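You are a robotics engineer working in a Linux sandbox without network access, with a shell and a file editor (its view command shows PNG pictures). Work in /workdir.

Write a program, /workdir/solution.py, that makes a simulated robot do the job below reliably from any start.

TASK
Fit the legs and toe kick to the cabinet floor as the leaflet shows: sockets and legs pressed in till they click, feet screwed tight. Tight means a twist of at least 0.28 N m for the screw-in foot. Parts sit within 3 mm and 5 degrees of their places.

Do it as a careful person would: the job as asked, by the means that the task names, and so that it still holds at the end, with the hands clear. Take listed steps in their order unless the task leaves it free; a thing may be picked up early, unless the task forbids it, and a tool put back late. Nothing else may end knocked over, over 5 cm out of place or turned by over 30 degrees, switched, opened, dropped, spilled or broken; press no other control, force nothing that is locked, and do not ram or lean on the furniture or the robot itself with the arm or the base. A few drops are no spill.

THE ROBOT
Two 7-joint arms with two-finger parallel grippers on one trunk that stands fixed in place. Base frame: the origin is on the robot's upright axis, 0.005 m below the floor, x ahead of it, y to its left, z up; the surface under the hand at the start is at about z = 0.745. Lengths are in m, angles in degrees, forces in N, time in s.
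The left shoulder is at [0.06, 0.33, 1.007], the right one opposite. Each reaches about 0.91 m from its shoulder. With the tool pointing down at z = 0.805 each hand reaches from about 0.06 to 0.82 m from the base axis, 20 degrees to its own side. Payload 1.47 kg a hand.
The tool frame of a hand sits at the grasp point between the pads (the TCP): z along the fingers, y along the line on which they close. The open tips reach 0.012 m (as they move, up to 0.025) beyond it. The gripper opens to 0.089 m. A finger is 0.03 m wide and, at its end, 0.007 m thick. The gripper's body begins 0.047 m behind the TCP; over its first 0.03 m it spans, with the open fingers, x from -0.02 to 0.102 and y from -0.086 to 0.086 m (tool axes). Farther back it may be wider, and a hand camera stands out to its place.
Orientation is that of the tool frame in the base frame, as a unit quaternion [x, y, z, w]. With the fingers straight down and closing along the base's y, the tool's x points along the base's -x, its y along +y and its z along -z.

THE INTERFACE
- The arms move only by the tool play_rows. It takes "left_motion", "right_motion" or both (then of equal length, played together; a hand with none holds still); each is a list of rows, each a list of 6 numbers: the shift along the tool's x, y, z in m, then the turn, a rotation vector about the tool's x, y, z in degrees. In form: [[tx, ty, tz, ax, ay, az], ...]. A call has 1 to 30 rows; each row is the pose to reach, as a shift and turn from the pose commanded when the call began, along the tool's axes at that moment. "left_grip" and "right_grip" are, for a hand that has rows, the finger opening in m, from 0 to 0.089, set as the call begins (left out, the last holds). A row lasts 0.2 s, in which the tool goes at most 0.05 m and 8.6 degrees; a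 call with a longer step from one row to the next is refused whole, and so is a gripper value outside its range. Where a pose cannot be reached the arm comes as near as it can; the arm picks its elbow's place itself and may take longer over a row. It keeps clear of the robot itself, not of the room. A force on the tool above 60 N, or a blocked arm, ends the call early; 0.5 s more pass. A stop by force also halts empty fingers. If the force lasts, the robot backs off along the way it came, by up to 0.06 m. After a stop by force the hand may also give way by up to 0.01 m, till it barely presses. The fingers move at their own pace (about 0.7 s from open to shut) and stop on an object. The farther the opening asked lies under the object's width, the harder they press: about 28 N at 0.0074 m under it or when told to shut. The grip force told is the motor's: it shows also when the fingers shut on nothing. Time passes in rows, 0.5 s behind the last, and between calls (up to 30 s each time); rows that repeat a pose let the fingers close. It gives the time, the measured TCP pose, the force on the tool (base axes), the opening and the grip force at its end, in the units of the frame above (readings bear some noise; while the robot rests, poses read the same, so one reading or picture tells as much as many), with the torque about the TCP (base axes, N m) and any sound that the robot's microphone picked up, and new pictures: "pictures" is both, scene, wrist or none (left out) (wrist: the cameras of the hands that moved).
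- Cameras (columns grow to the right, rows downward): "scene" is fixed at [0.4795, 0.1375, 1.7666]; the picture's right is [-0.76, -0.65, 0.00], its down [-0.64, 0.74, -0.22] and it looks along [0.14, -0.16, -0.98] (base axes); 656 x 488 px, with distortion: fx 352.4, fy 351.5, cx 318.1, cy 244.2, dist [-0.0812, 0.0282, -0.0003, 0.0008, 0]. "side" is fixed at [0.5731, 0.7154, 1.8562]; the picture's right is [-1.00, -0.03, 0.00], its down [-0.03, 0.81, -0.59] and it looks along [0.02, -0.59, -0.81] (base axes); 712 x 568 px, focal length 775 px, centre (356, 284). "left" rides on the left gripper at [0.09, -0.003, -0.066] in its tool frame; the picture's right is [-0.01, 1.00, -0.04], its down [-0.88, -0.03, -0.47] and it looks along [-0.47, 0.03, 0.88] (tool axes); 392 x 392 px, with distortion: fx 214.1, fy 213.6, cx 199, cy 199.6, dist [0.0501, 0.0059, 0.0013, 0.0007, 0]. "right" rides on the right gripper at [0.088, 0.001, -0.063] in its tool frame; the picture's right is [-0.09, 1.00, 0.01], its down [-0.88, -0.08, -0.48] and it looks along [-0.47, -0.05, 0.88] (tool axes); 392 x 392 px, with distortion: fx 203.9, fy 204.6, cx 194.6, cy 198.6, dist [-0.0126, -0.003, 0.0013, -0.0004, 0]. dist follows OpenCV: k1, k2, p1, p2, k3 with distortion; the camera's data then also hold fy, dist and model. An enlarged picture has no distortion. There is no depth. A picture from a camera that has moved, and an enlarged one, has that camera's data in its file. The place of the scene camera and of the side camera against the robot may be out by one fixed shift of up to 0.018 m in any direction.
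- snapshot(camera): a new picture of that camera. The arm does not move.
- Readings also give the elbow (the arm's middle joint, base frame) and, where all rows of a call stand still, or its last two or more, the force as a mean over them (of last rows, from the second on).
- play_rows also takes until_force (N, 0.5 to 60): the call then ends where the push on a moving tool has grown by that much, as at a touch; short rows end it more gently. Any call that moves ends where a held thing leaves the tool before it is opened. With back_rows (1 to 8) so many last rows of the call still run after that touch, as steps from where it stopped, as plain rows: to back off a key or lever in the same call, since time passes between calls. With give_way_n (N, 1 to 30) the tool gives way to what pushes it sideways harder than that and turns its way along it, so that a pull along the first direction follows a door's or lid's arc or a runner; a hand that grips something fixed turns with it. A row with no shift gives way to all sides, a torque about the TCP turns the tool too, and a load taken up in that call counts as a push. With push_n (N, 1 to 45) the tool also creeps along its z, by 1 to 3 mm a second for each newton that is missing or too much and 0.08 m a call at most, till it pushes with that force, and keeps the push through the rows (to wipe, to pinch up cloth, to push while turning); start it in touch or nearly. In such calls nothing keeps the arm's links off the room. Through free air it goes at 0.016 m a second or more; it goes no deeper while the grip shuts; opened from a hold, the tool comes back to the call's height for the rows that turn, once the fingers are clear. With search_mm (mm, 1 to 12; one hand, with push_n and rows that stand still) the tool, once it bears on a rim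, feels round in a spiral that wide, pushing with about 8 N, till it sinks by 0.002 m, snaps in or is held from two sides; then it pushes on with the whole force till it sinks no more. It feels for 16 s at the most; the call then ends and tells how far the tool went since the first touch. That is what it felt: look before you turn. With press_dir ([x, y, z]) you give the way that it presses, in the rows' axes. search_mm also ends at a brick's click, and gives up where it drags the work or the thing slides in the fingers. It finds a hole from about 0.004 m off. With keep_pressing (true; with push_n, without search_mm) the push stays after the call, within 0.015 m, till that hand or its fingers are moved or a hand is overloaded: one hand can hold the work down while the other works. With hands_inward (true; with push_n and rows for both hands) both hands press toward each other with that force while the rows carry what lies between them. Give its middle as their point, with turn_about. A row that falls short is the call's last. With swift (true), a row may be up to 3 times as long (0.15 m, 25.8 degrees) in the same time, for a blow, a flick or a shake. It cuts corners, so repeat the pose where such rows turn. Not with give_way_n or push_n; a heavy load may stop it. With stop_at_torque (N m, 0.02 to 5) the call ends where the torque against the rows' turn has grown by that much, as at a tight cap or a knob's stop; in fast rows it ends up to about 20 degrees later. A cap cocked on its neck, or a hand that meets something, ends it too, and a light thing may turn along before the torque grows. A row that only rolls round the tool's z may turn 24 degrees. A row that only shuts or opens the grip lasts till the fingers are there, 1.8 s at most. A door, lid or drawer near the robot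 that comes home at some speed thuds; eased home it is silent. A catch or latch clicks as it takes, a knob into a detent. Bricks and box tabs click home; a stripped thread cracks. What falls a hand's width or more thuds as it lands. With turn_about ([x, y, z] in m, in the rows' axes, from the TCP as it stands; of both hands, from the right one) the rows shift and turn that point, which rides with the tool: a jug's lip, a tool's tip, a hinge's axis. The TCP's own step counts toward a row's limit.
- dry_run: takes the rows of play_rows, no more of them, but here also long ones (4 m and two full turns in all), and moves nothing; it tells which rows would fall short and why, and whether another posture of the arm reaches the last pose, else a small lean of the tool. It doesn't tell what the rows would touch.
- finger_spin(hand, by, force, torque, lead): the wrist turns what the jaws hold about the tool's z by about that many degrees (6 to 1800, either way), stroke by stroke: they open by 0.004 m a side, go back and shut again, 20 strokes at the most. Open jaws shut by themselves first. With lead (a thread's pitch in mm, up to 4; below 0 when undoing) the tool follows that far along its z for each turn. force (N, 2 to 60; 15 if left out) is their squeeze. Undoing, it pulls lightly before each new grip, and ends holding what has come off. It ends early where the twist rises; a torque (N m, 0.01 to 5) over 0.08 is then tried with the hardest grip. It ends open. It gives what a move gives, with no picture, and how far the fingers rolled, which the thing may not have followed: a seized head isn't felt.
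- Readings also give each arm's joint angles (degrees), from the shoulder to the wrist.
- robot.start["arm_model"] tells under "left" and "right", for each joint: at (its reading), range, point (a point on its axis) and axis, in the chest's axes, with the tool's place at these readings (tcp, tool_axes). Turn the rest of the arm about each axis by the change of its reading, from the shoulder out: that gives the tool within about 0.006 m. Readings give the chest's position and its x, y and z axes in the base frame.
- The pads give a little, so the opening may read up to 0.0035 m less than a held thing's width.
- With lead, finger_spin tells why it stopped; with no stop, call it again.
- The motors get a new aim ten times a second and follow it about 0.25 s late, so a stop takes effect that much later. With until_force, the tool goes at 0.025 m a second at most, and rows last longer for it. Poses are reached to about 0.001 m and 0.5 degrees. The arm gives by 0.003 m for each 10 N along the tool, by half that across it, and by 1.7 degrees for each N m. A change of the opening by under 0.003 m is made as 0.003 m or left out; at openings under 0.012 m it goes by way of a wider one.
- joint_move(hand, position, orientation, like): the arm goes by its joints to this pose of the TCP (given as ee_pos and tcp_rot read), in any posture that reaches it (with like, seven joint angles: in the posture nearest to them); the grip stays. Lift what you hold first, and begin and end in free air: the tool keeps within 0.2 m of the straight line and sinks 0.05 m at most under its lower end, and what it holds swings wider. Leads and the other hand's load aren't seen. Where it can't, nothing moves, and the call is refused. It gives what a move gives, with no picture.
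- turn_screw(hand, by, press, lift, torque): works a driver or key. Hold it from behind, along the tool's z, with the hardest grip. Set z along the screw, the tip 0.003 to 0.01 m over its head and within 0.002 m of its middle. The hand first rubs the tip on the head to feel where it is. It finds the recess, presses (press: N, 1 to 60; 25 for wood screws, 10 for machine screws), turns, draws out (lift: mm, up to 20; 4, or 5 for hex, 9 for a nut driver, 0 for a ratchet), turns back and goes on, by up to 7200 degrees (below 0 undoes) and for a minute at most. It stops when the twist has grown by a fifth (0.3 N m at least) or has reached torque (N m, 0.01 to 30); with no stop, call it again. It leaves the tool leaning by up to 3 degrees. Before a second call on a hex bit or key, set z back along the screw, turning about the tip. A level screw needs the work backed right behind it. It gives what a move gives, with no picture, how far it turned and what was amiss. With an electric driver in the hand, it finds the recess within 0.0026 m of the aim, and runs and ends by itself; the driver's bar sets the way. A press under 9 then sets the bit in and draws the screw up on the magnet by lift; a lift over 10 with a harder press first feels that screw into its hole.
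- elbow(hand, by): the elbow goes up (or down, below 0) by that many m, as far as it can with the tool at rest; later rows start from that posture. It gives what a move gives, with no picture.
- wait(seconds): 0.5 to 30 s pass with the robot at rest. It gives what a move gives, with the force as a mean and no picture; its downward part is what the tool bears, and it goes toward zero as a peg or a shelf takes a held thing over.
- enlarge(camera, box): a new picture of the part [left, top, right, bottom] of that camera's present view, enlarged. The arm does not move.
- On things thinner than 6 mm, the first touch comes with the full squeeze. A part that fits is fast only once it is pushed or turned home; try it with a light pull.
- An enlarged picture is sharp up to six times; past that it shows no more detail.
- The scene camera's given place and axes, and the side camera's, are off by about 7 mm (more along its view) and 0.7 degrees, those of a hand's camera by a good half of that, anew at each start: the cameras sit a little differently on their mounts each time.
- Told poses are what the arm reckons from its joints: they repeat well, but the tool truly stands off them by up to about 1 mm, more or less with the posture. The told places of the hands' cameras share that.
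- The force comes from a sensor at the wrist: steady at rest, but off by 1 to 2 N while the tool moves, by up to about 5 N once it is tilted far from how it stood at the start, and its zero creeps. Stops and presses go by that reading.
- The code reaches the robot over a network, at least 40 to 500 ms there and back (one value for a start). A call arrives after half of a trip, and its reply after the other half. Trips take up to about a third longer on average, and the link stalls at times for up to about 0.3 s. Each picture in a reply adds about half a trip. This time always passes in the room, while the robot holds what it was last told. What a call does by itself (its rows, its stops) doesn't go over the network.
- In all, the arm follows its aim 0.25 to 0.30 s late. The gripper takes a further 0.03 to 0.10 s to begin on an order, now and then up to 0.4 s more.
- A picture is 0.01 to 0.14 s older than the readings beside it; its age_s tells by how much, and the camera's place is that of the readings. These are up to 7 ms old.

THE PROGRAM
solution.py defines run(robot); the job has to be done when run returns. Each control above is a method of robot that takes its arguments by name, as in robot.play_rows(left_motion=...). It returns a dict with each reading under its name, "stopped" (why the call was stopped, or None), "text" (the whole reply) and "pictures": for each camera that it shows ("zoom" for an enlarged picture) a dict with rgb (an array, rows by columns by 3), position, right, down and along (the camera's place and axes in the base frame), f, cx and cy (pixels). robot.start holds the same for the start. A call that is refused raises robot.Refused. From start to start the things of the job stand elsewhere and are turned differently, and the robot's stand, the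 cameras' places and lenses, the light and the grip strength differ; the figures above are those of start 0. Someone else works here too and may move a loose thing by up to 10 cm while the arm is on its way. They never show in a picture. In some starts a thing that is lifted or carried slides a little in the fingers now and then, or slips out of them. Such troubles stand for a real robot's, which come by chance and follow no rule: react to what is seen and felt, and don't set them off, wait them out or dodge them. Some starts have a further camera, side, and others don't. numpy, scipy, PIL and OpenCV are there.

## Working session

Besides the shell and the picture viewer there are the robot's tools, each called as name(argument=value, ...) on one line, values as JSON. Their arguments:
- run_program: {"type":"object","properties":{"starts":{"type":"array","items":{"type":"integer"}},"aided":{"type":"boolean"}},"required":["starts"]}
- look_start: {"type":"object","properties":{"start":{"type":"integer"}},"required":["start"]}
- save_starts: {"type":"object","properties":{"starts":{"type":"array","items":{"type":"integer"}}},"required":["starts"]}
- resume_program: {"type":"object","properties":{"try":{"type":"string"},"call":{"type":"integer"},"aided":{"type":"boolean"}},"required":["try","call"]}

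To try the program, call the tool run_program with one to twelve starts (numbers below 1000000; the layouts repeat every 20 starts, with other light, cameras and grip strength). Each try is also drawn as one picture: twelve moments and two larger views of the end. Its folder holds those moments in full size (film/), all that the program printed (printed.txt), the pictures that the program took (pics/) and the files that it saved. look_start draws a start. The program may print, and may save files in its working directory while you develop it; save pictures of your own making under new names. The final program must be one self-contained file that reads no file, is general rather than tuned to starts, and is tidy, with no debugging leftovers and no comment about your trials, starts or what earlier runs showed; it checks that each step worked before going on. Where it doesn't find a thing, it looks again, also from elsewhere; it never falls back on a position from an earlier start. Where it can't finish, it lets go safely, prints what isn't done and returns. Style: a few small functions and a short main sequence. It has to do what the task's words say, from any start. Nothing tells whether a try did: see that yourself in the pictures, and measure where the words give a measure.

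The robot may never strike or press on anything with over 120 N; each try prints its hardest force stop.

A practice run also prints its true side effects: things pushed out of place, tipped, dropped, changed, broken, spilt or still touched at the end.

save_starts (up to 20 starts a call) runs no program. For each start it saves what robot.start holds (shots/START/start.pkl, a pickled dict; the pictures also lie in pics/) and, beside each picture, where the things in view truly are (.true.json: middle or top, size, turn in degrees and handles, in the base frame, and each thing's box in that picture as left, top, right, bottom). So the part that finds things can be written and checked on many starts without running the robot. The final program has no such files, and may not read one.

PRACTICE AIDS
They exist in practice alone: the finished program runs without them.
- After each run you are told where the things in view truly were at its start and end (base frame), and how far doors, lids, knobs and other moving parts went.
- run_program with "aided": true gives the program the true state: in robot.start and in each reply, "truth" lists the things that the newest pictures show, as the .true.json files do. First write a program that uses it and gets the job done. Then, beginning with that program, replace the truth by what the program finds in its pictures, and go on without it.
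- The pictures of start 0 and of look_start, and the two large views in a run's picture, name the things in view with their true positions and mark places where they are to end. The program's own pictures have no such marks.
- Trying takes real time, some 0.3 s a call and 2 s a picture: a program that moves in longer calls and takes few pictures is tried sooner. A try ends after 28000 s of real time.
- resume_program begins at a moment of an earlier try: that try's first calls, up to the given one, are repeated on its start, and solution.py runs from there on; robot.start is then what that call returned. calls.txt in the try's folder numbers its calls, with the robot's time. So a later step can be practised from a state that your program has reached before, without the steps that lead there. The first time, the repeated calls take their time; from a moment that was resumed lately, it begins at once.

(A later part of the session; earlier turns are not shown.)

```bash
cd /workdir && ls && cat build.sh && wc -l src/*.py dev/*.py
```

```text
build.sh
dev
mont.py
pics
runs
shots
solution.py
src
start0
truths.py
v
#!/bin/sh
cd /workdir; if [ "$1" = final ]; then cat src/*.py > solution.py; else cat src/*.py dev/hook.py > solution.py; fi
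  174 src/a_geometry.py
  128 src/b_vision.py
   59 src/c_parts.py
  121 src/d_arm.py
  152 src/e_find.py
  130 src/f_bench.py
  305 src/g_job.py
   31 dev/ba0.py
   88 dev/base.py
   20 dev/collect.py
   48 dev/dims.py
   19 dev/e1.py
   15 dev/e2.py
   23 dev/e3.py
   19 dev/e4.py
   14 dev/e5.py
   22 dev/e6.py
   39 dev/e7.py
   36 dev/e8.py
   51 dev/hook.py
   35 dev/off.py
   20 dev/rec.py
    5 dev/sub.py
    9 dev/t1.py
   16 dev/t2.py
    8 dev/t3.py
   23 dev/t4.py
 1610 total
```

```bash
cd /workdir && cat src/a_geometry.py src/b_vision.py src/c_parts.py
```

```text
"""Fit the sockets, legs, toe kick and feet to the cabinet floor, in the leaflet's order.

The hand cameras are calibrated on the panel's holes. Parts are found by fitting the outlines of
simple solid models to the pictures, and every move is planned against the same models.
Poses are 4x4 matrices in the base frame, lengths in m, angles in degrees.
"""
from collections import namedtuple
from copy import copy
from dataclasses import dataclass, replace
from functools import cached_property, lru_cache, partial
from itertools import permutations, product
from operator import itemgetter

import cv2
import numpy as np
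from scipy import ndimage
from scipy.optimize import least_squares
from scipy.spatial.transform import Rotation

UP = np.array([0.0, 0.0, 1.0])
OPEN = 0.089


class Setback(Exception):
    """A step went wrong, so the robot has to look again and plan anew."""


# ---------------------------------------------------------------- poses and shapes

def frame(position=(0, 0, 0), axes=np.eye(3)):
    pose = np.zeros(axes.shape[:-2] + (4, 4))
    pose[..., :3, :3], pose[..., :3, 3], pose[..., 3, 3] = axes, position, 1
    return pose


def shift(x=0.0, y=0.0, z=0.0):
    return frame((x, y, z))


def turn(x=0.0, y=0.0, z=0.0):
    return frame(axes=cv2.Rodrigues(np.radians([x, y, z]))[0])


def inverse(pose):
    return frame(-pose[:3, 3] @ pose[:3, :3], pose[:3, :3].T)


def apply(pose, points):
    return points @ pose[:3, :3].T + pose[:3, 3]


def as_row(pose):
    return np.r_[pose[:3, 3], Rotation.from_matrix(pose[:3, :3]).as_rotvec(degrees=True)]


def from_row(row):
    return shift(*row[:3]) @ turn(*row[3:])


def length(vectors):
    return np.linalg.norm(vectors, axis=-1)


def angle(a, b):
    return np.degrees(np.arccos(np.clip(a @ b, -1, 1)))


class Solid:
    """An upright prism with rounded corners. `bevel` (inward, upward) narrows its lower end.

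    One without height is a dark mark on an upper face.
    """

    def __init__(self, half, heights, corner=0.0, at=(0, 0), bevel=(0, 0), white=False):
        self.middle = np.r_[at, np.mean(heights)]
        self.half = np.r_[half, (heights[1] - heights[0]) / 2]
        self.corner, self.white, self.mark = corner, white, heights[0] == heights[1]
        around = np.radians(np.arange(5, 360, 10) if corner else np.arange(45, 360, 90))
        spokes = np.c_[np.cos(around), np.sin(around)]
        rings = {(heights[0], bevel[0]), (heights[0] + bevel[1], 0), (heights[1], 0)}
        self.corners = np.vstack([
            np.c_[at + np.sign(spokes) * (self.half[:2] - corner) + spokes * (corner - inset), np.full(len(around), z)]
            for z, inset in sorted(rings)])

    def scaled(self, factor):
        other = copy(self)
        other.middle, other.half = self.middle * factor, self.half * factor
        other.corner, other.corners = self.corner * factor, self.corners * factor
        return other

    @cached_property
    def points(self):
        """The corners, and a coarse grid that fills the solid."""
        ticks = [np.linspace(-half, half, int(half / 0.01) + 2) for half in self.half]
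        grid = self.middle + np.array(list(product(*ticks)))
        return np.vstack([grid[self.distance(grid) < 1e-6], self.corners[::3]])

    def distance(self, points):
        over = np.abs(points - self.middle) - self.half + [self.corner, self.corner, 0]
        aside = length(np.maximum(over[:, :2], 0)) - self.corner
        return np.hypot(np.maximum(aside, 0), np.maximum(over[:, 2], 0))

    def cone(self, eye, top_only):
        """The corners on the outline seen from `eye`, and the outward normals of the sight planes between them."""
        rays = (self.corners[-4:] if top_only else self.corners) - eye
        ahead = np.clip(eye, self.middle - self.half, self.middle + self.half) - eye + 1e-9
        across = np.linalg.svd(ahead[None])[2][1:]
        flat = rays @ across.T / (rays @ ahead / length(ahead))[:, None]
        rim = rays[cv2.convexHull(np.float32(flat), returnPoints=False)[:, 0]]
        normals = np.cross(rim, np.roll(rim, -1, axis=0))
        normals *= (-np.sign(normals @ rays.mean(axis=0)) / (length(normals) + 1e-15))[:, None]
        return rim + eye, normals


def rod(radius, heights, **details):
    return Solid((radius, radius), heights, radius, **details)


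@dataclass(eq=False)
class Thing:
    kind: str
    solids: list
    pose: np.ndarray

    def at(self, pose):
        return replace(self, pose=pose)

    @property
    def points(self):
        return apply(self.pose, np.vstack([solid.points for solid in self.solids]))

    @property
    def middle(self):
        return apply(self.pose, self.solids[0].middle)

    @property
    def bottom(self):
        return self.points[:, 2].min()

    @property
    def tilt(self):
        return angle(self.pose[:3, 2], UP)

    def distance(self, points):
        local = apply(inverse(self.pose), points)
        return np.min([solid.distance(local) for solid in self.solids], axis=0)

    def cones(self, eye, white_tops=False):
        local = apply(inverse(self.pose), eye)
        for solid in self.solids:
            rim, normals = solid.cone(local, white_tops and solid.white)
            yield apply(self.pose, rim), normals @ self.pose[:3, :3].T, solid


def fingertip(opening):
    """How far the fingertips reach beyond the TCP."""
    return np.sqrt(0.055 ** 2 - (opening / 2 - 0.007) ** 2) - 0.029


@lru_cache(maxsize=None)
def hand_solids(opening):
    """Fingers, knuckles, body, wrist and camera in the tool frame."""
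    tip, pad = fingertip(opening), opening / 2
    steps = ((0.004, 0.014, 0.0), (0.0065, 0.036, 0.014), (0.013, 0.06, 0.036), (0.021, 0.11, 0.055))
    fingers = [Solid((0.016, half), (tip - back, tip - front), at=(0, side * (pad + half)))
               for side in (-1, 1) for half, back, front in steps]
    return fingers + [Solid((0.02, 0.04), (-0.1, -0.047)), Solid((0.038, 0.06), (-0.16, -0.08), 0.02),
                      rod(0.06, (-0.3, -0.15)), Solid((0.026, 0.024), (-0.11, -0.05), at=(0.097, 0))]


def hand(pose, opening):
    return Thing("hand", hand_solids(round(opening, 3)), pose)


# ---------------------------------------------------------------- pictures

EDGE_BIAS = 0.03  # slack, in pixels, for blur that moves all edges in or out alike


class View:
    """An undistorted picture. Wood is warm (red over blue) even in shadow; the parts are neutral."""

    def __init__(self, picture, correction=np.eye(4), fingers=None):
        self.focal = np.array([picture["f"], picture.get("fy", picture["f"])])
        self.centre = np.array([picture["cx"], picture["cy"]]) - 0.5
        lens = np.r_[np.c_[np.diag(self.focal), self.centre], [[0, 0, 1]]]
        self.size = np.array(picture["rgb"].shape[1::-1])
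        source = cv2.initUndistortRectifyMap(lens, np.array(picture.get("dist", [0.0] * 5)), None, lens,
                                             self.size.tolist(), cv2.CV_32FC1)
        rgb = cv2.remap(np.float32(picture["rgb"]), *source, cv2.INTER_LINEAR, borderMode=cv2.BORDER_REPLICATE)
        self.rgb = cv2.GaussianBlur(rgb, (0, 0), 0.7)
        self.warmth = np.log((self.rgb[..., 0] + 8) / (self.rgb[..., 2] + 8))
        self.light = np.log(self.rgb.mean(axis=2) + 12)
        self.neutral = np.clip((np.percentile(self.warmth, 5) + 0.3 - self.warmth) / 0.15, 0, 1)
        self.grey = self.neutral * np.clip((np.percentile(self.light, 90) - 0.15 - self.light) / 0.35, 0, 1)
        self.white = self.neutral - self.grey
        axes = Rotation.from_matrix(np.c_[picture["right"], picture["down"], picture["along"]]).as_matrix()
        self.pose = frame(picture["position"], axes) @ correction
        self.fingers = [normals for _, normals, _ in fingers.cones(self.eye)] if fingers else []

    @property
    def eye(self):
        return self.pose[:3, 3]

    def project(self, points, pose=None):
        local = apply(inverse(self.pose if pose is None else pose), points)
        return local[..., :2] / np.maximum(local[..., 2:], 1e-3) * self.focal + self.centre

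    def on_level(self, pixels, z):
        rays = np.c_[(pixels - self.centre) / self.focal, np.ones(len(pixels))] @ self.pose[:3, :3].T
        return self.eye + rays * (z - self.eye[2]) / rays[:, 2:]

    def read(self, layer, pixels):
        pixels = np.float32(pixels)
        return cv2.remap(layer, pixels[..., 0], pixels[..., 1], cv2.INTER_LINEAR, borderMode=cv2.BORDER_REPLICATE)

    def blinds(self, things=()):
        """The sight planes round the fingers and round other things that may hide something."""
        return self.fingers + [normals for thing in things for _, normals, _ in thing.cones(self.eye)]

    def shows(self, points, blinds):
        pixels, rays = self.project(points), points - self.eye
        shown = ((pixels > 6) & (pixels < self.size - 7)).all(axis=-1)
        rays = rays / length(rays)[..., None]
        for normals in blinds:
            shown[shown] = (rays[shown] @ normals.T).max(axis=-1) > 0.008
        return shown


def outline(view, things, blinds, above=0.0):
    """Points on the visible outline of the things, their outward directions in the picture, and which are white."""
    cones = [(*cone, thing) for thing in things for cone in thing.cones(view.eye, white_tops=True)
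             if not cone[2].mark or (view.eye - cone[0][0]) @ thing.pose[:3, 2] > 0.3 * length(view.eye - cone[0][0])]
    points, outward, owner = [], [], []
    for index, (rim, normals, solid, _) in enumerate(cones):
        loop = np.vstack([rim, rim[:1]])
        run = np.r_[0, np.cumsum(length(np.diff(loop, axis=0)))]
        ticks = np.arange(0.001, run[-1], 0.004 if solid.white else 0.002)
        points.append(np.transpose([np.interp(ticks, run, column) for column in loop.T]))
        outward.append(normals[np.searchsorted(run, ticks) - 1] @ view.pose[:3, :2])
        owner.append(np.full(len(ticks), index))
    points, outward, owner = map(np.concatenate, (points, outward, owner))
    keep = view.shows(points, blinds) & (points[:, 2] > above)
    for index, (_, normals, solid, thing) in enumerate(cones):
        if not (solid.white or solid.mark):
            spared = np.array([cone[2].mark and cone[3] is thing for cone in cones])[owner] | (owner == index)
            keep &= spared | (((points - view.eye) @ normals.T).max(axis=1) > 2e-4)
    white = np.array([cone[2].white for cone in cones])[owner]
    return points[keep], outward[keep] / length(outward[keep])[:, None], white[keep]


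def edge_offsets(view, pixels, outward, white, reach):
    """How many pixels outward of each outline point the nearest fitting edge lies; NaN where there is none."""
    steps = np.arange(-np.ceil(reach) - 4, np.ceil(reach) + 4.1, 0.5)
    lines = pixels[:, None] + steps[:, None] * outward[:, None]
    warmth, light, rgb = (view.read(layer, lines) for layer in (view.warmth, view.light, view.rgb))
    warmer = np.maximum(warmth[:, 8:] - warmth[:, :-8], 0) / 0.3
    contrast = np.maximum((light[:, 8:] - light[:, :-8]) * np.where(white, -1, 1)[:, None], 0) / 0.7
    strength = np.hypot(warmer, contrast)[:, 4:-4]
    best = np.argmax(np.tanh(strength) * (1 - 0.5 * (steps[8:-8] / steps[8]) ** 2), axis=1)
    rows, near = np.arange(len(pixels))[:, None], best[:, None] + 8 + np.arange(-6, 7)
    jump = rgb[rows, near[:, -1:]] - rgb[rows, near[:, :1]]
    slope = ((rgb[rows, near + 1] - rgb[rows, near - 1]) * jump).sum(axis=2)
    slope = np.maximum(slope - 0.5 * slope.max(axis=1, keepdims=True), 1e-9)
    offsets = (slope * steps[near]).sum(axis=1) / slope.sum(axis=1)
    return np.where(strength[rows[:, 0], best] > 0.35, offsets, np.nan)


def fit(views, things, slack, axes=np.eye(3), others=(), above=0.0, reaches=(0.006, 0.004, 0.002, 0.001)):
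    """Move the things together until their outlines lie on the views' edges.

    `slack` is how far they may be expected to be off along and about the `axes`.
    Returns the first thing at its fitted pose, and the share of the outline that was found.
    """
    pivot, slack = frame(things[0].middle, axes), np.array(slack, float)
    blinds = [view.blinds(others) for view in views]
    amounts, move, share = np.zeros(7), np.eye(4), 0.0
    for reach in reaches:
        slopes, misses, spans = [], [], []
        for view, blind in zip(views, blinds):
            points, outward, white = outline(view, [thing.at(move @ thing.pose) for thing in things], blind, above)
            if len(points) < 8:
                continue
            pixels, arms = view.project(points), points - apply(move, pivot[:3, 3])
            span = np.clip(reach * view.focal[0] / np.median(length(points - view.eye)), 2, 40)
            motions = [*axes.T, *(np.radians(np.cross(axis, arms)) for axis in axes.T)]
            rates = [((view.project(points + 1e-3 * scale * motion) - pixels) * outward).sum(axis=1) * 1e3
                     for scale, motion in zip(slack, motions)]
            slopes.append(np.c_[np.transpose(rates), np.full(len(points), EDGE_BIAS)])
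            misses.append(edge_offsets(view, pixels, outward, white, span) - EDGE_BIAS * amounts[6])
            spans.append(np.full(len(points), span))
        if not slopes:
            return things[0], 0.0
        slopes, misses, spans = map(np.concatenate, (slopes, misses, spans))
        misses, step = np.nan_to_num(misses, nan=1e3), np.zeros(7)
        for narrowing in (1.5, 1.0, 0.7, 0.7):
            weighted = slopes.T * np.maximum(1 - ((misses - slopes @ step) / (narrowing * spans)) ** 2, 0) ** 2
            step = np.linalg.solve(weighted @ slopes + np.eye(7), weighted @ misses - amounts)
        amounts += step
        move = pivot @ from_row(amounts[:6] * slack) @ inverse(pivot)
        share = np.exp(-((misses - slopes @ step) / (0.6 * spans)) ** 2).sum() / (len(spans) + 6 * len(views))
    return things[0].at(move @ things[0].pose), share


# ---------------------------------------------------------------- the parts at their nominal size

PANEL_THICKNESS, BOARD_THICKNESS = 0.018, 0.022
SEATS = np.array([[x, y, 0] for y in (0.04, -0.08) for x in (-0.088, 0.088)])
HOLES = np.vstack([SEATS + [x, 0, 0] for x in (-0.027, 0.027)])
SHAPES = {
    "panel": [Solid((0.1333, 0.125), (-PANEL_THICKNESS, 0), white=True),
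              *(rod(0.0045, (0, 0), at=hole[:2]) for hole in HOLES)],
    "socket": [rod(0.022, (0, 0.026)), Solid((0.036, 0.025), (0, 0.004), 0.012),
               *(rod(0.004, (-0.01, 0), at=(x, 0)) for x in (-0.027, 0.027))],
    "leg": [rod(0.017, (0, 0.078), bevel=(0.002, 0.004)), rod(0.0115, (0.078, 0.078))],
    "toe kick": [Solid((0.1515, 0.008), (0, 0.084), at=(0, 0.0405), white=True),
                 *(rod(0.022, (0.044, 0.06), at=(x, 0)) for x in (-0.088, 0.088))],
    "foot": [rod(0.0265, (0.023, 0.038)), rod(0.017, (0.016, 0.023)), rod(0.011, (0, 0.016))],
}

# home: height in its seat; entry: how far above home it meets the seat; lodged: below this it is surely inside;
# width and reach: where the fingers take it; leans: how far the hand may lean against its axis;
# spins: the turns about its axis after which it looks the same.
Kind = namedtuple("Kind", "home entry lodged width reach leans spins")
KINDS = {
    "socket": Kind(0, 0.01, 0.006, 0.045, 0.008, (0, 15, -15, 30, -30, 45, -45), (0, 180)),
    "leg": Kind(0.004, 0.022, 0.01, 0.034, 0.042, (0, 15, 30, 45, -15, -30, -38, -45, -55, -75, -90, 105, 120, 135),
                range(0, 360, 15)),
    "toe kick": Kind(0, 0.038, 0.004, 0.016, 0.06, (0, 15, 30, 45), (0,)),
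    "foot": Kind(0.066, 0.016, 0.0135, 0.0535, 0.022, (0, 15, -15, 30, -30, 45, -45), range(0, 360, 15)),
}

# The ways to lie loose: kind, tilt, headings, and by how much it must fit better to be believed.
RESTS = [("socket", 0, range(0, 180, 30), 0), ("socket", 25, range(0, 360, 30), 0.03),
         ("socket", 97, range(0, 360, 30), 0.06), ("socket", 180, range(0, 180, 30), 0.06),
         ("leg", 0, [0], 0), ("leg", 90, range(0, 360, 30), 0), ("leg", 180, [0], 0.03),
         ("foot", 0, [0], 0), ("foot", 54, range(0, 360, 45), 0.06), ("foot", 180, [0], 0.08)]


def model(kind, scale, pose=np.eye(4)):
    return Thing(kind, [solid.scaled(scale) for solid in SHAPES[kind]], pose)


def grasps(kind, scale):
    """The tool poses, in a part's frame, in which it can be held, each with its cost."""
    rules = KINDS[kind]
    spots = [(np.eye(4), 0)]
    if kind == "toe kick":
        spots = [(shift(x, SHAPES[kind][0].middle[1] * scale) @ turn(z=heading), 600 * abs(x))
                 for x in (0, -0.03, 0.03) for heading in (0, 180)]
    for (spot, cost), lean in product(spots, rules.leans):
        tool = turn(x=180) @ turn(y=lean)
        height = rules.reach * scale + np.abs(tool[2, :3]) @ [0.016, 0, 0.01]
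        yield spot @ shift(z=height) @ tool @ shift(z=0.01 - fingertip(rules.width * scale)), cost + abs(lean) / 2


def squared_up(part):
    """The same part; if it is round, spun about its axis so that its y axis is level."""
    if len(KINDS[part.kind].spins) <= 2:
        return part
    return part.at(part.pose @ turn(z=np.degrees(np.arctan2(part.pose[2, 1], part.pose[2, 0]))))
```

```bash
cd /workdir && cat src/d_arm.py src/e_find.py
```

```text
# ---------------------------------------------------------------- one arm

JOINT_STIFFNESS = np.array([1500, 1500, 1000, 1000, 1000, 800, 800])  # N m per radian


class Arm:
    def __init__(self, robot, side):
        self.robot, self.side, self.reading = robot, side, robot.start
        model = {name: np.array(value) for name, value in robot.start["arm_model"][side].items()}
        chest = frame(robot.start["chest position"], np.transpose(robot.start["chest axes"]))
        self.zero, self.tool = model["at"], chest @ frame(model["tcp"], model["tool_axes"].T)
        self.pivots, self.axes = apply(chest, model["point"]), model["axis"] @ chest[:3, :3].T
        self.limits = model["range"].T + [[8], [-8]]
        self.limits[:, 3] = 38, 155  # the elbow is neither stretched nor folded
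        self.shoulder, self.outward = self.pivots[0], np.sign(self.pivots[0, 1])
        self.mount = inverse(self.pose) @ View(robot.start["pictures"][side]).pose
        self.correction, self.load, self.clicked = np.eye(4), None, False

    def __getitem__(self, name):
        return np.array(self.reading[f"{self.side}_{name}"], float)

    @property
    def pose(self):
        return frame(self["ee_pos"], Rotation.from_quat(self["tcp_rot"]).as_matrix())

    @property
    def opening(self):
        return float(self["grip_width"])

    def forward(self, joints):
        """Tool poses, wrist positions and Jacobians for rows of joint angles."""
        poses, pivots, axes = np.tile(np.eye(4), (len(joints), 1, 1)), [], []
        for pivot, axis, change in zip(self.pivots, self.axes, np.radians(joints - self.zero).T):
            pivots.append(poses[:, :3, :3] @ pivot + poses[:, :3, 3])
            axes.append(poses[:, :3, :3] @ axis)
            turns = Rotation.from_rotvec(np.outer(change, axis)).as_matrix()
            poses = poses @ frame(pivot - turns @ pivot, turns)
        poses = poses @ self.tool
        rates = np.concatenate([np.cross(axes, poses[:, :3, 3] - pivots), axes], axis=2)
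        return poses, pivots[5], rates.transpose(1, 2, 0)

    def solve(self, poses, like=None):
        """Joint angles, elbow up, that come nearest to the poses, and which of the poses they reach."""
        poses, weights = np.array(poses), np.array([1, 1, 1, 0.3, 0.3, 0.3])
        joints = np.zeros((len(poses), 7)) + ([0, 0, 0, 90, 0, 70, 0] if like is None else like)
        if like is None:
            joints[:, 0] = self.bearing(poses[:, :3, 3] - 0.25 * poses[:, :3, 2]) * self.axes[0, 2]
            tools, _, rates = self.forward(joints)
            turns = Rotation.from_matrix(poses[:, :3, :3] @ tools[:, :3, :3].transpose(0, 2, 1)).as_quat()
            joints[:, 6] = 2 * np.degrees(np.arctan2((turns[:, :3] * rates[:, 3:, 6]).sum(axis=1), turns[:, 3]))
        for _ in range(30):
            tools, _, rates = self.forward(joints)
            turns = Rotation.from_matrix(poses[:, :3, :3] @ tools[:, :3, :3].transpose(0, 2, 1)).as_rotvec()
            misses = np.c_[poses[:, :3, 3] - tools[:, :3, 3], turns] * weights
            rates = rates * weights[:, None]
            pull = np.einsum("nij,ni->nj", rates, misses)
            held = ((joints <= self.limits[0]) & (pull < 0)) | ((joints >= self.limits[1]) & (pull > 0))
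            held[:, 2], held[:, 6] = True, False
            damping = np.eye(7) * np.where(held, 1e3, 3e-4)[:, None]
            steps = np.degrees(np.linalg.solve(rates.transpose(0, 2, 1) @ rates + damping, pull[..., None])[..., 0])
            joints = joints + steps * 25 / np.maximum(np.abs(steps).max(axis=1, keepdims=True), 25)
            joints[:, :6], joints[:, 6] = np.clip(joints, *self.limits)[:, :6], (joints[:, 6] + 180) % 360 - 180
        return joints, (length(misses) < 5e-4) & (np.abs(joints[:, 6]) < self.limits[1, 6])

    def bearing(self, points):
        offsets = points - self.shoulder
        return np.degrees(np.arctan2(offsets[..., 1], offsets[..., 0]))

    def aim(self, target, distance, roll=0, lean=28):
        """The tool pose whose camera looks at the target; without roll, the camera is on the far side."""
        tool = turn(z=self.bearing(target) + roll) @ turn(x=180) @ turn(y=lean)
        return shift(*(target - apply(tool @ self.mount, distance * UP))) @ tool

    def call(self, control, **arguments):
        self.reading = getattr(self.robot, control)(**arguments)
        self.clicked |= any(sound in str(self.reading.get("heard")) for sound in ("snap", "click"))
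        return self.reading["stopped"]

    def play(self, rows, grip=None, **options):
        options[f"{self.side}_motion"] = np.array(rows, float).tolist()
        if grip is not None:
            options[f"{self.side}_grip"] = float(grip)
        return self.call("play_rows", **options)

    def grip(self, opening):
        self.play([np.zeros(6)], opening)

    def glide(self, pose, step=0.03, **options):
        """Go straight to the pose. Returns why the arm stopped short, if it did."""
        row = as_row(inverse(self.pose) @ pose)
        count = min(int(max(length(row[:3]) / step, length(row[3:]) / 8)) + 1, 29)
        return self.play(np.outer(np.r_[1:count + 1, count] / count, row), **options)

    def swing(self, pose, joints):
        """Go to the pose by the joints, through free air."""
        return self.call("joint_move", hand=self.side, position=pose[:3, 3].tolist(), like=joints.tolist(),
                         orientation=Rotation.from_matrix(pose[:3, :3]).as_quat().tolist())

    def look(self):
        fingers = Thing("fingers", hand(self.pose, self.opening).solids[:10], self.pose)
        return View(self.robot.snapshot(camera=self.side)["pictures"][self.side], self.correction, fingers)

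    @property
    def roll(self):
        """The last joint's angle, counted about the tool's z."""
        return self["joint angles"][6] * np.sign(self.axes[6] @ self.tool[:3, 2])

    def regrip(self, opening, roll):
        self.grip(opening)
        count = int(abs(roll) / 23) + 1
        self.play(np.outer(np.arange(1, count + 1) / count, [0, 0, 0, 0, 0, roll]))
        self.grip(0)

    def press(self, force):
        """Push straight down. The aim leads the way the arm gives, so that the work is not shoved aside."""
        axes = self.pose[:3, :3]
        rates = axes.T @ self.forward(self["joint angles"][None])[2][0, :3]
        give = rates / JOINT_STIFFNESS @ rates.T + np.diag([1.5e-4, 1.5e-4, 3e-4])
        self.play(np.outer(np.arange(3, force + 27, 3), np.r_[give @ -axes[2], 0, 0, 0]), until_force=force)


# ---------------------------------------------------------------- finding things

def dark_dots(view):
    darkness = 0.7 - np.exp(-cv2.morphologyEx(view.light, cv2.MORPH_BLACKHAT, np.ones((17, 17))))
    cores = cv2.dilate(np.uint8(darkness > 0.25), np.ones((3, 3))) & (darkness > 0)
    count, labels, boxes, _ = cv2.connectedComponentsWithStats(cores)
    dots = [label for label in range(1, count) if 6 < boxes[label, 4] < 200 and boxes[label, 2:4].max() < 17]
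    return np.reshape(ndimage.center_of_mass(darkness, labels, dots), (-1, 2))[:, ::-1]


def find_panel(view, level):
    """The bare panel's rough pose and scale from the pattern of its holes, or None."""
    spots, pattern = view.on_level(dark_dots(view), level) @ [1, 1j, 0], HOLES @ [1, 1j, 0]
    matches = [(0.3, None)]
    for first, last in permutations(spots, 2):
        stretch = (last - first) / (pattern[-1] - pattern[0])
        middle, scale = first - stretch * pattern[0], abs(stretch)
        if 0.8 < scale < 1.25 and (np.abs(middle + stretch * pattern[:, None] - spots).min(axis=1) < 0.004).sum() >= 6:
            pose = shift(middle.real, middle.imag, level) @ turn(z=np.angle(stretch, deg=True))
            matches.append((fit([view], [model("panel", scale, pose)], np.zeros(6), reaches=[0.008])[1], (pose, scale)))
    return max(matches, key=itemgetter(0))[1]


def calibrate(sessions, pose, scale):
    """From each hand's views of the holes: the panel's pose and scale, and the corrections of the cameras' places."""
    shots = [(number, view, dark_dots(view), view.shows(apply(pose, HOLES * scale), view.fingers))
             for number, views in enumerate(sessions) for view in views]

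    def unpack(values):
        own = values[2:].reshape(len(sessions), 9)
        panels = [pose @ shift(x, y, values[0]) @ turn(z=heading) for x, y, heading in own[:, :3]]
        return panels, scale + values[1], [from_row(row) for row in own[:, 3:]]

    def misses(values):
        (panels, size, corrections), found = unpack(values), []
        for number, view, dots, shown in shots:
            holes = view.project(apply(panels[number], HOLES[shown] * size), view.pose @ corrections[number])
            found += [dots[length(dots - hole).argmin()] - hole for hole in holes if len(dots)]
        return np.ravel(found)

    values = np.zeros(2 + 9 * len(sessions))
    for tolerance in (6, 2, 0.4):
        values = least_squares(misses, values, loss="cauchy", f_scale=tolerance, x_scale="jac").x
    if np.mean(length(misses(values).reshape(-1, 2)) < 1) < 0.8:
        raise Setback("the views of the panel's holes disagree")
    panels, size, corrections = unpack(values)
    return panels[0], size, corrections


CELL = 0.003
GRID = np.moveaxis(np.mgrid[0.1:1.05:CELL, -0.75:0.75:CELL], 0, -1)


def from_above(views, layer, z):
    """What the views show on average at each cell of the grid, taken at this height."""
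    points = np.dstack([GRID, np.full(GRID.shape[:2], z)])
    seen, total = np.zeros((2, *GRID.shape[:2]))
    for view in views:
        shown = length(points - view.eye) < 1.7 * (view.eye[2] - z)
        shown[shown] = view.shows(points[shown], view.fingers)
        seen += shown
        total += shown * view.read(getattr(view, layer), view.project(points))
    return np.where(seen, total / np.maximum(seen, 1), 1)


def blobs(chart, least):
    """Where the chart has a blob of about a part's size, the clearest first."""
    contrast = ndimage.gaussian_filter(chart, 0.014 / CELL) - ndimage.gaussian_filter(chart, 0.035 / CELL)
    peaks = (contrast == ndimage.maximum_filter(contrast, 9)) & (contrast > least)
    return GRID[peaks][np.argsort(-contrast[peaks])]


def best_views(views, point, count=4):
    shown = [view for view in views if view.shows(point[None], view.fingers)[0]]
    return sorted(shown, key=lambda view: length((view.eye - point)[:2]))[:count]


def resting(thing, spot, level):
    """The thing moved so that it is centred on the spot and its lowest point is at the level."""
    return thing.at(shift(*(spot - thing.middle[:2]), level - thing.bottom) @ thing.pose)


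def find_white(views, thing, headings):
    """Find the panel or the toe kick by its white top face: anywhere at its height, turned by one of the headings."""
    board, matches = thing.solids[0], []
    chart = np.float32(from_above(views, "white", thing.middle[2] + board.half[2]))
    offsets = np.moveaxis(np.mgrid[-80:81, -80:81], 0, -1) * CELL
    for heading in headings:
        turned = thing.at(turn(z=heading) @ thing.pose)
        beyond = (np.abs(offsets @ turned.pose[:2, :2]) - board.half[:2]).max(axis=2)
        face, border = beyond < 0, np.abs(beyond - 0.01) < 0.01
        match = cv2.filter2D(chart, -1, face / face.sum() - border / border.sum())
        matches.append((resting(turned, GRID.reshape(-1, 2)[match.argmax()], thing.bottom), match.max()))
    return max(matches, key=itemgetter(1))[0]


def find_toe_kick(views, scale, level):
    """The toe kick as it stands on its board, and how well it fits."""
    guess = find_white(views, model("toe kick", scale, shift(z=level)), range(0, 180, 2))
    guesses = guess, resting(guess.at(turn(z=180) @ guess.pose), guess.middle[:2], level)
    return max((fit(best_views(views, guess.middle), [guess], [0.005, 0.005, 0.001, 0, 0, 2],
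                    reaches=(0.008, 0.005, 0.003)) for guess in guesses), key=itemgetter(1))


def nest_level(part):
    """The height below which the part may be hidden in a hole."""
    return part.pose[2, 3] + (0.016 if part.kind in ("leg", "foot") else -0.002) if part.tilt < 8 else 0.0


def identify(views, spot, scale, level, others):
    """The small part that fits best at this spot, and how well it fits."""
    views, matches = best_views(views, np.r_[spot, level + 0.03]), []
    for kind, tilt, headings, doubt in RESTS:
        guesses = [resting(model(kind, scale, turn(z=heading) @ turn(x=tilt)), spot, level + 0.003)
                   for heading in headings]
        adjust = partial(fit, views, others=others, above=nest_level(guesses[0]) - 0.003)
        rough = [adjust([guess], [0.01, 0.01, 0.003, 0, 0, 15], reaches=(0.013, 0.008, 0.005)) for guess in guesses]
        part = max(rough, key=itemgetter(1))[0]
        for rocking, penalty in ((0, doubt), (2, doubt + 0.05)):
            part, share = adjust([part], [0.01, 0.01, 0.003, rocking, rocking, 15], reaches=(0.006, 0.004, 0.002))
            matches.append((part, share - penalty - (part.bottom < level - 0.006)))
    return max(matches, key=itemgetter(1))


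def shows_bore(view, leg):
    """Whether the end of the leg that faces the view is open: its middle is then darker than its rim."""
    radius, end = leg.solids[0].half[0], leg.pose[:3, 2] * leg.solids[0].half[2]
    centre = leg.middle + end * np.sign((view.eye - leg.middle) @ end)
    across = np.cross(view.eye - centre, end)
    line = centre + np.outer(np.linspace(-0.9, 0.9, 19), across / length(across) * radius)
    light = view.read(view.light, view.project(line)[None])[0]
    print("   bore", (light[::2] - light[9]).round(2))
    return min(light[:3].max(), light[-3:].max()) - light[5:-5].mean() > 0.12


def sheets(views, panel):
    """The cells with something wide that is neither wood nor the panel: the leaflet, and the floor."""
    neutral = ndimage.gaussian_filter(from_above(views, "neutral", panel.pose[2, 3]), 2) > 0.4
    cells = np.c_[GRID.reshape(-1, 2), np.full(neutral.size, panel.pose[2, 3])]
    neutral &= panel.distance(cells).reshape(neutral.shape) > 0.01
    return cv2.morphologyEx(np.uint8(neutral), cv2.MORPH_OPEN, disc(0.05)) > 0


def disc(radius):
    return cv2.getStructuringElement(cv2.MORPH_ELLIPSE, (2 * round(radius / CELL) + 1,) * 2)


def cell_of(points):
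    cells = np.clip(np.rint((points[..., :2] - GRID[0, 0]) / CELL).astype(int), 0, np.array(GRID.shape[:2]) - 1)
    return cells[..., 0], cells[..., 1]
```

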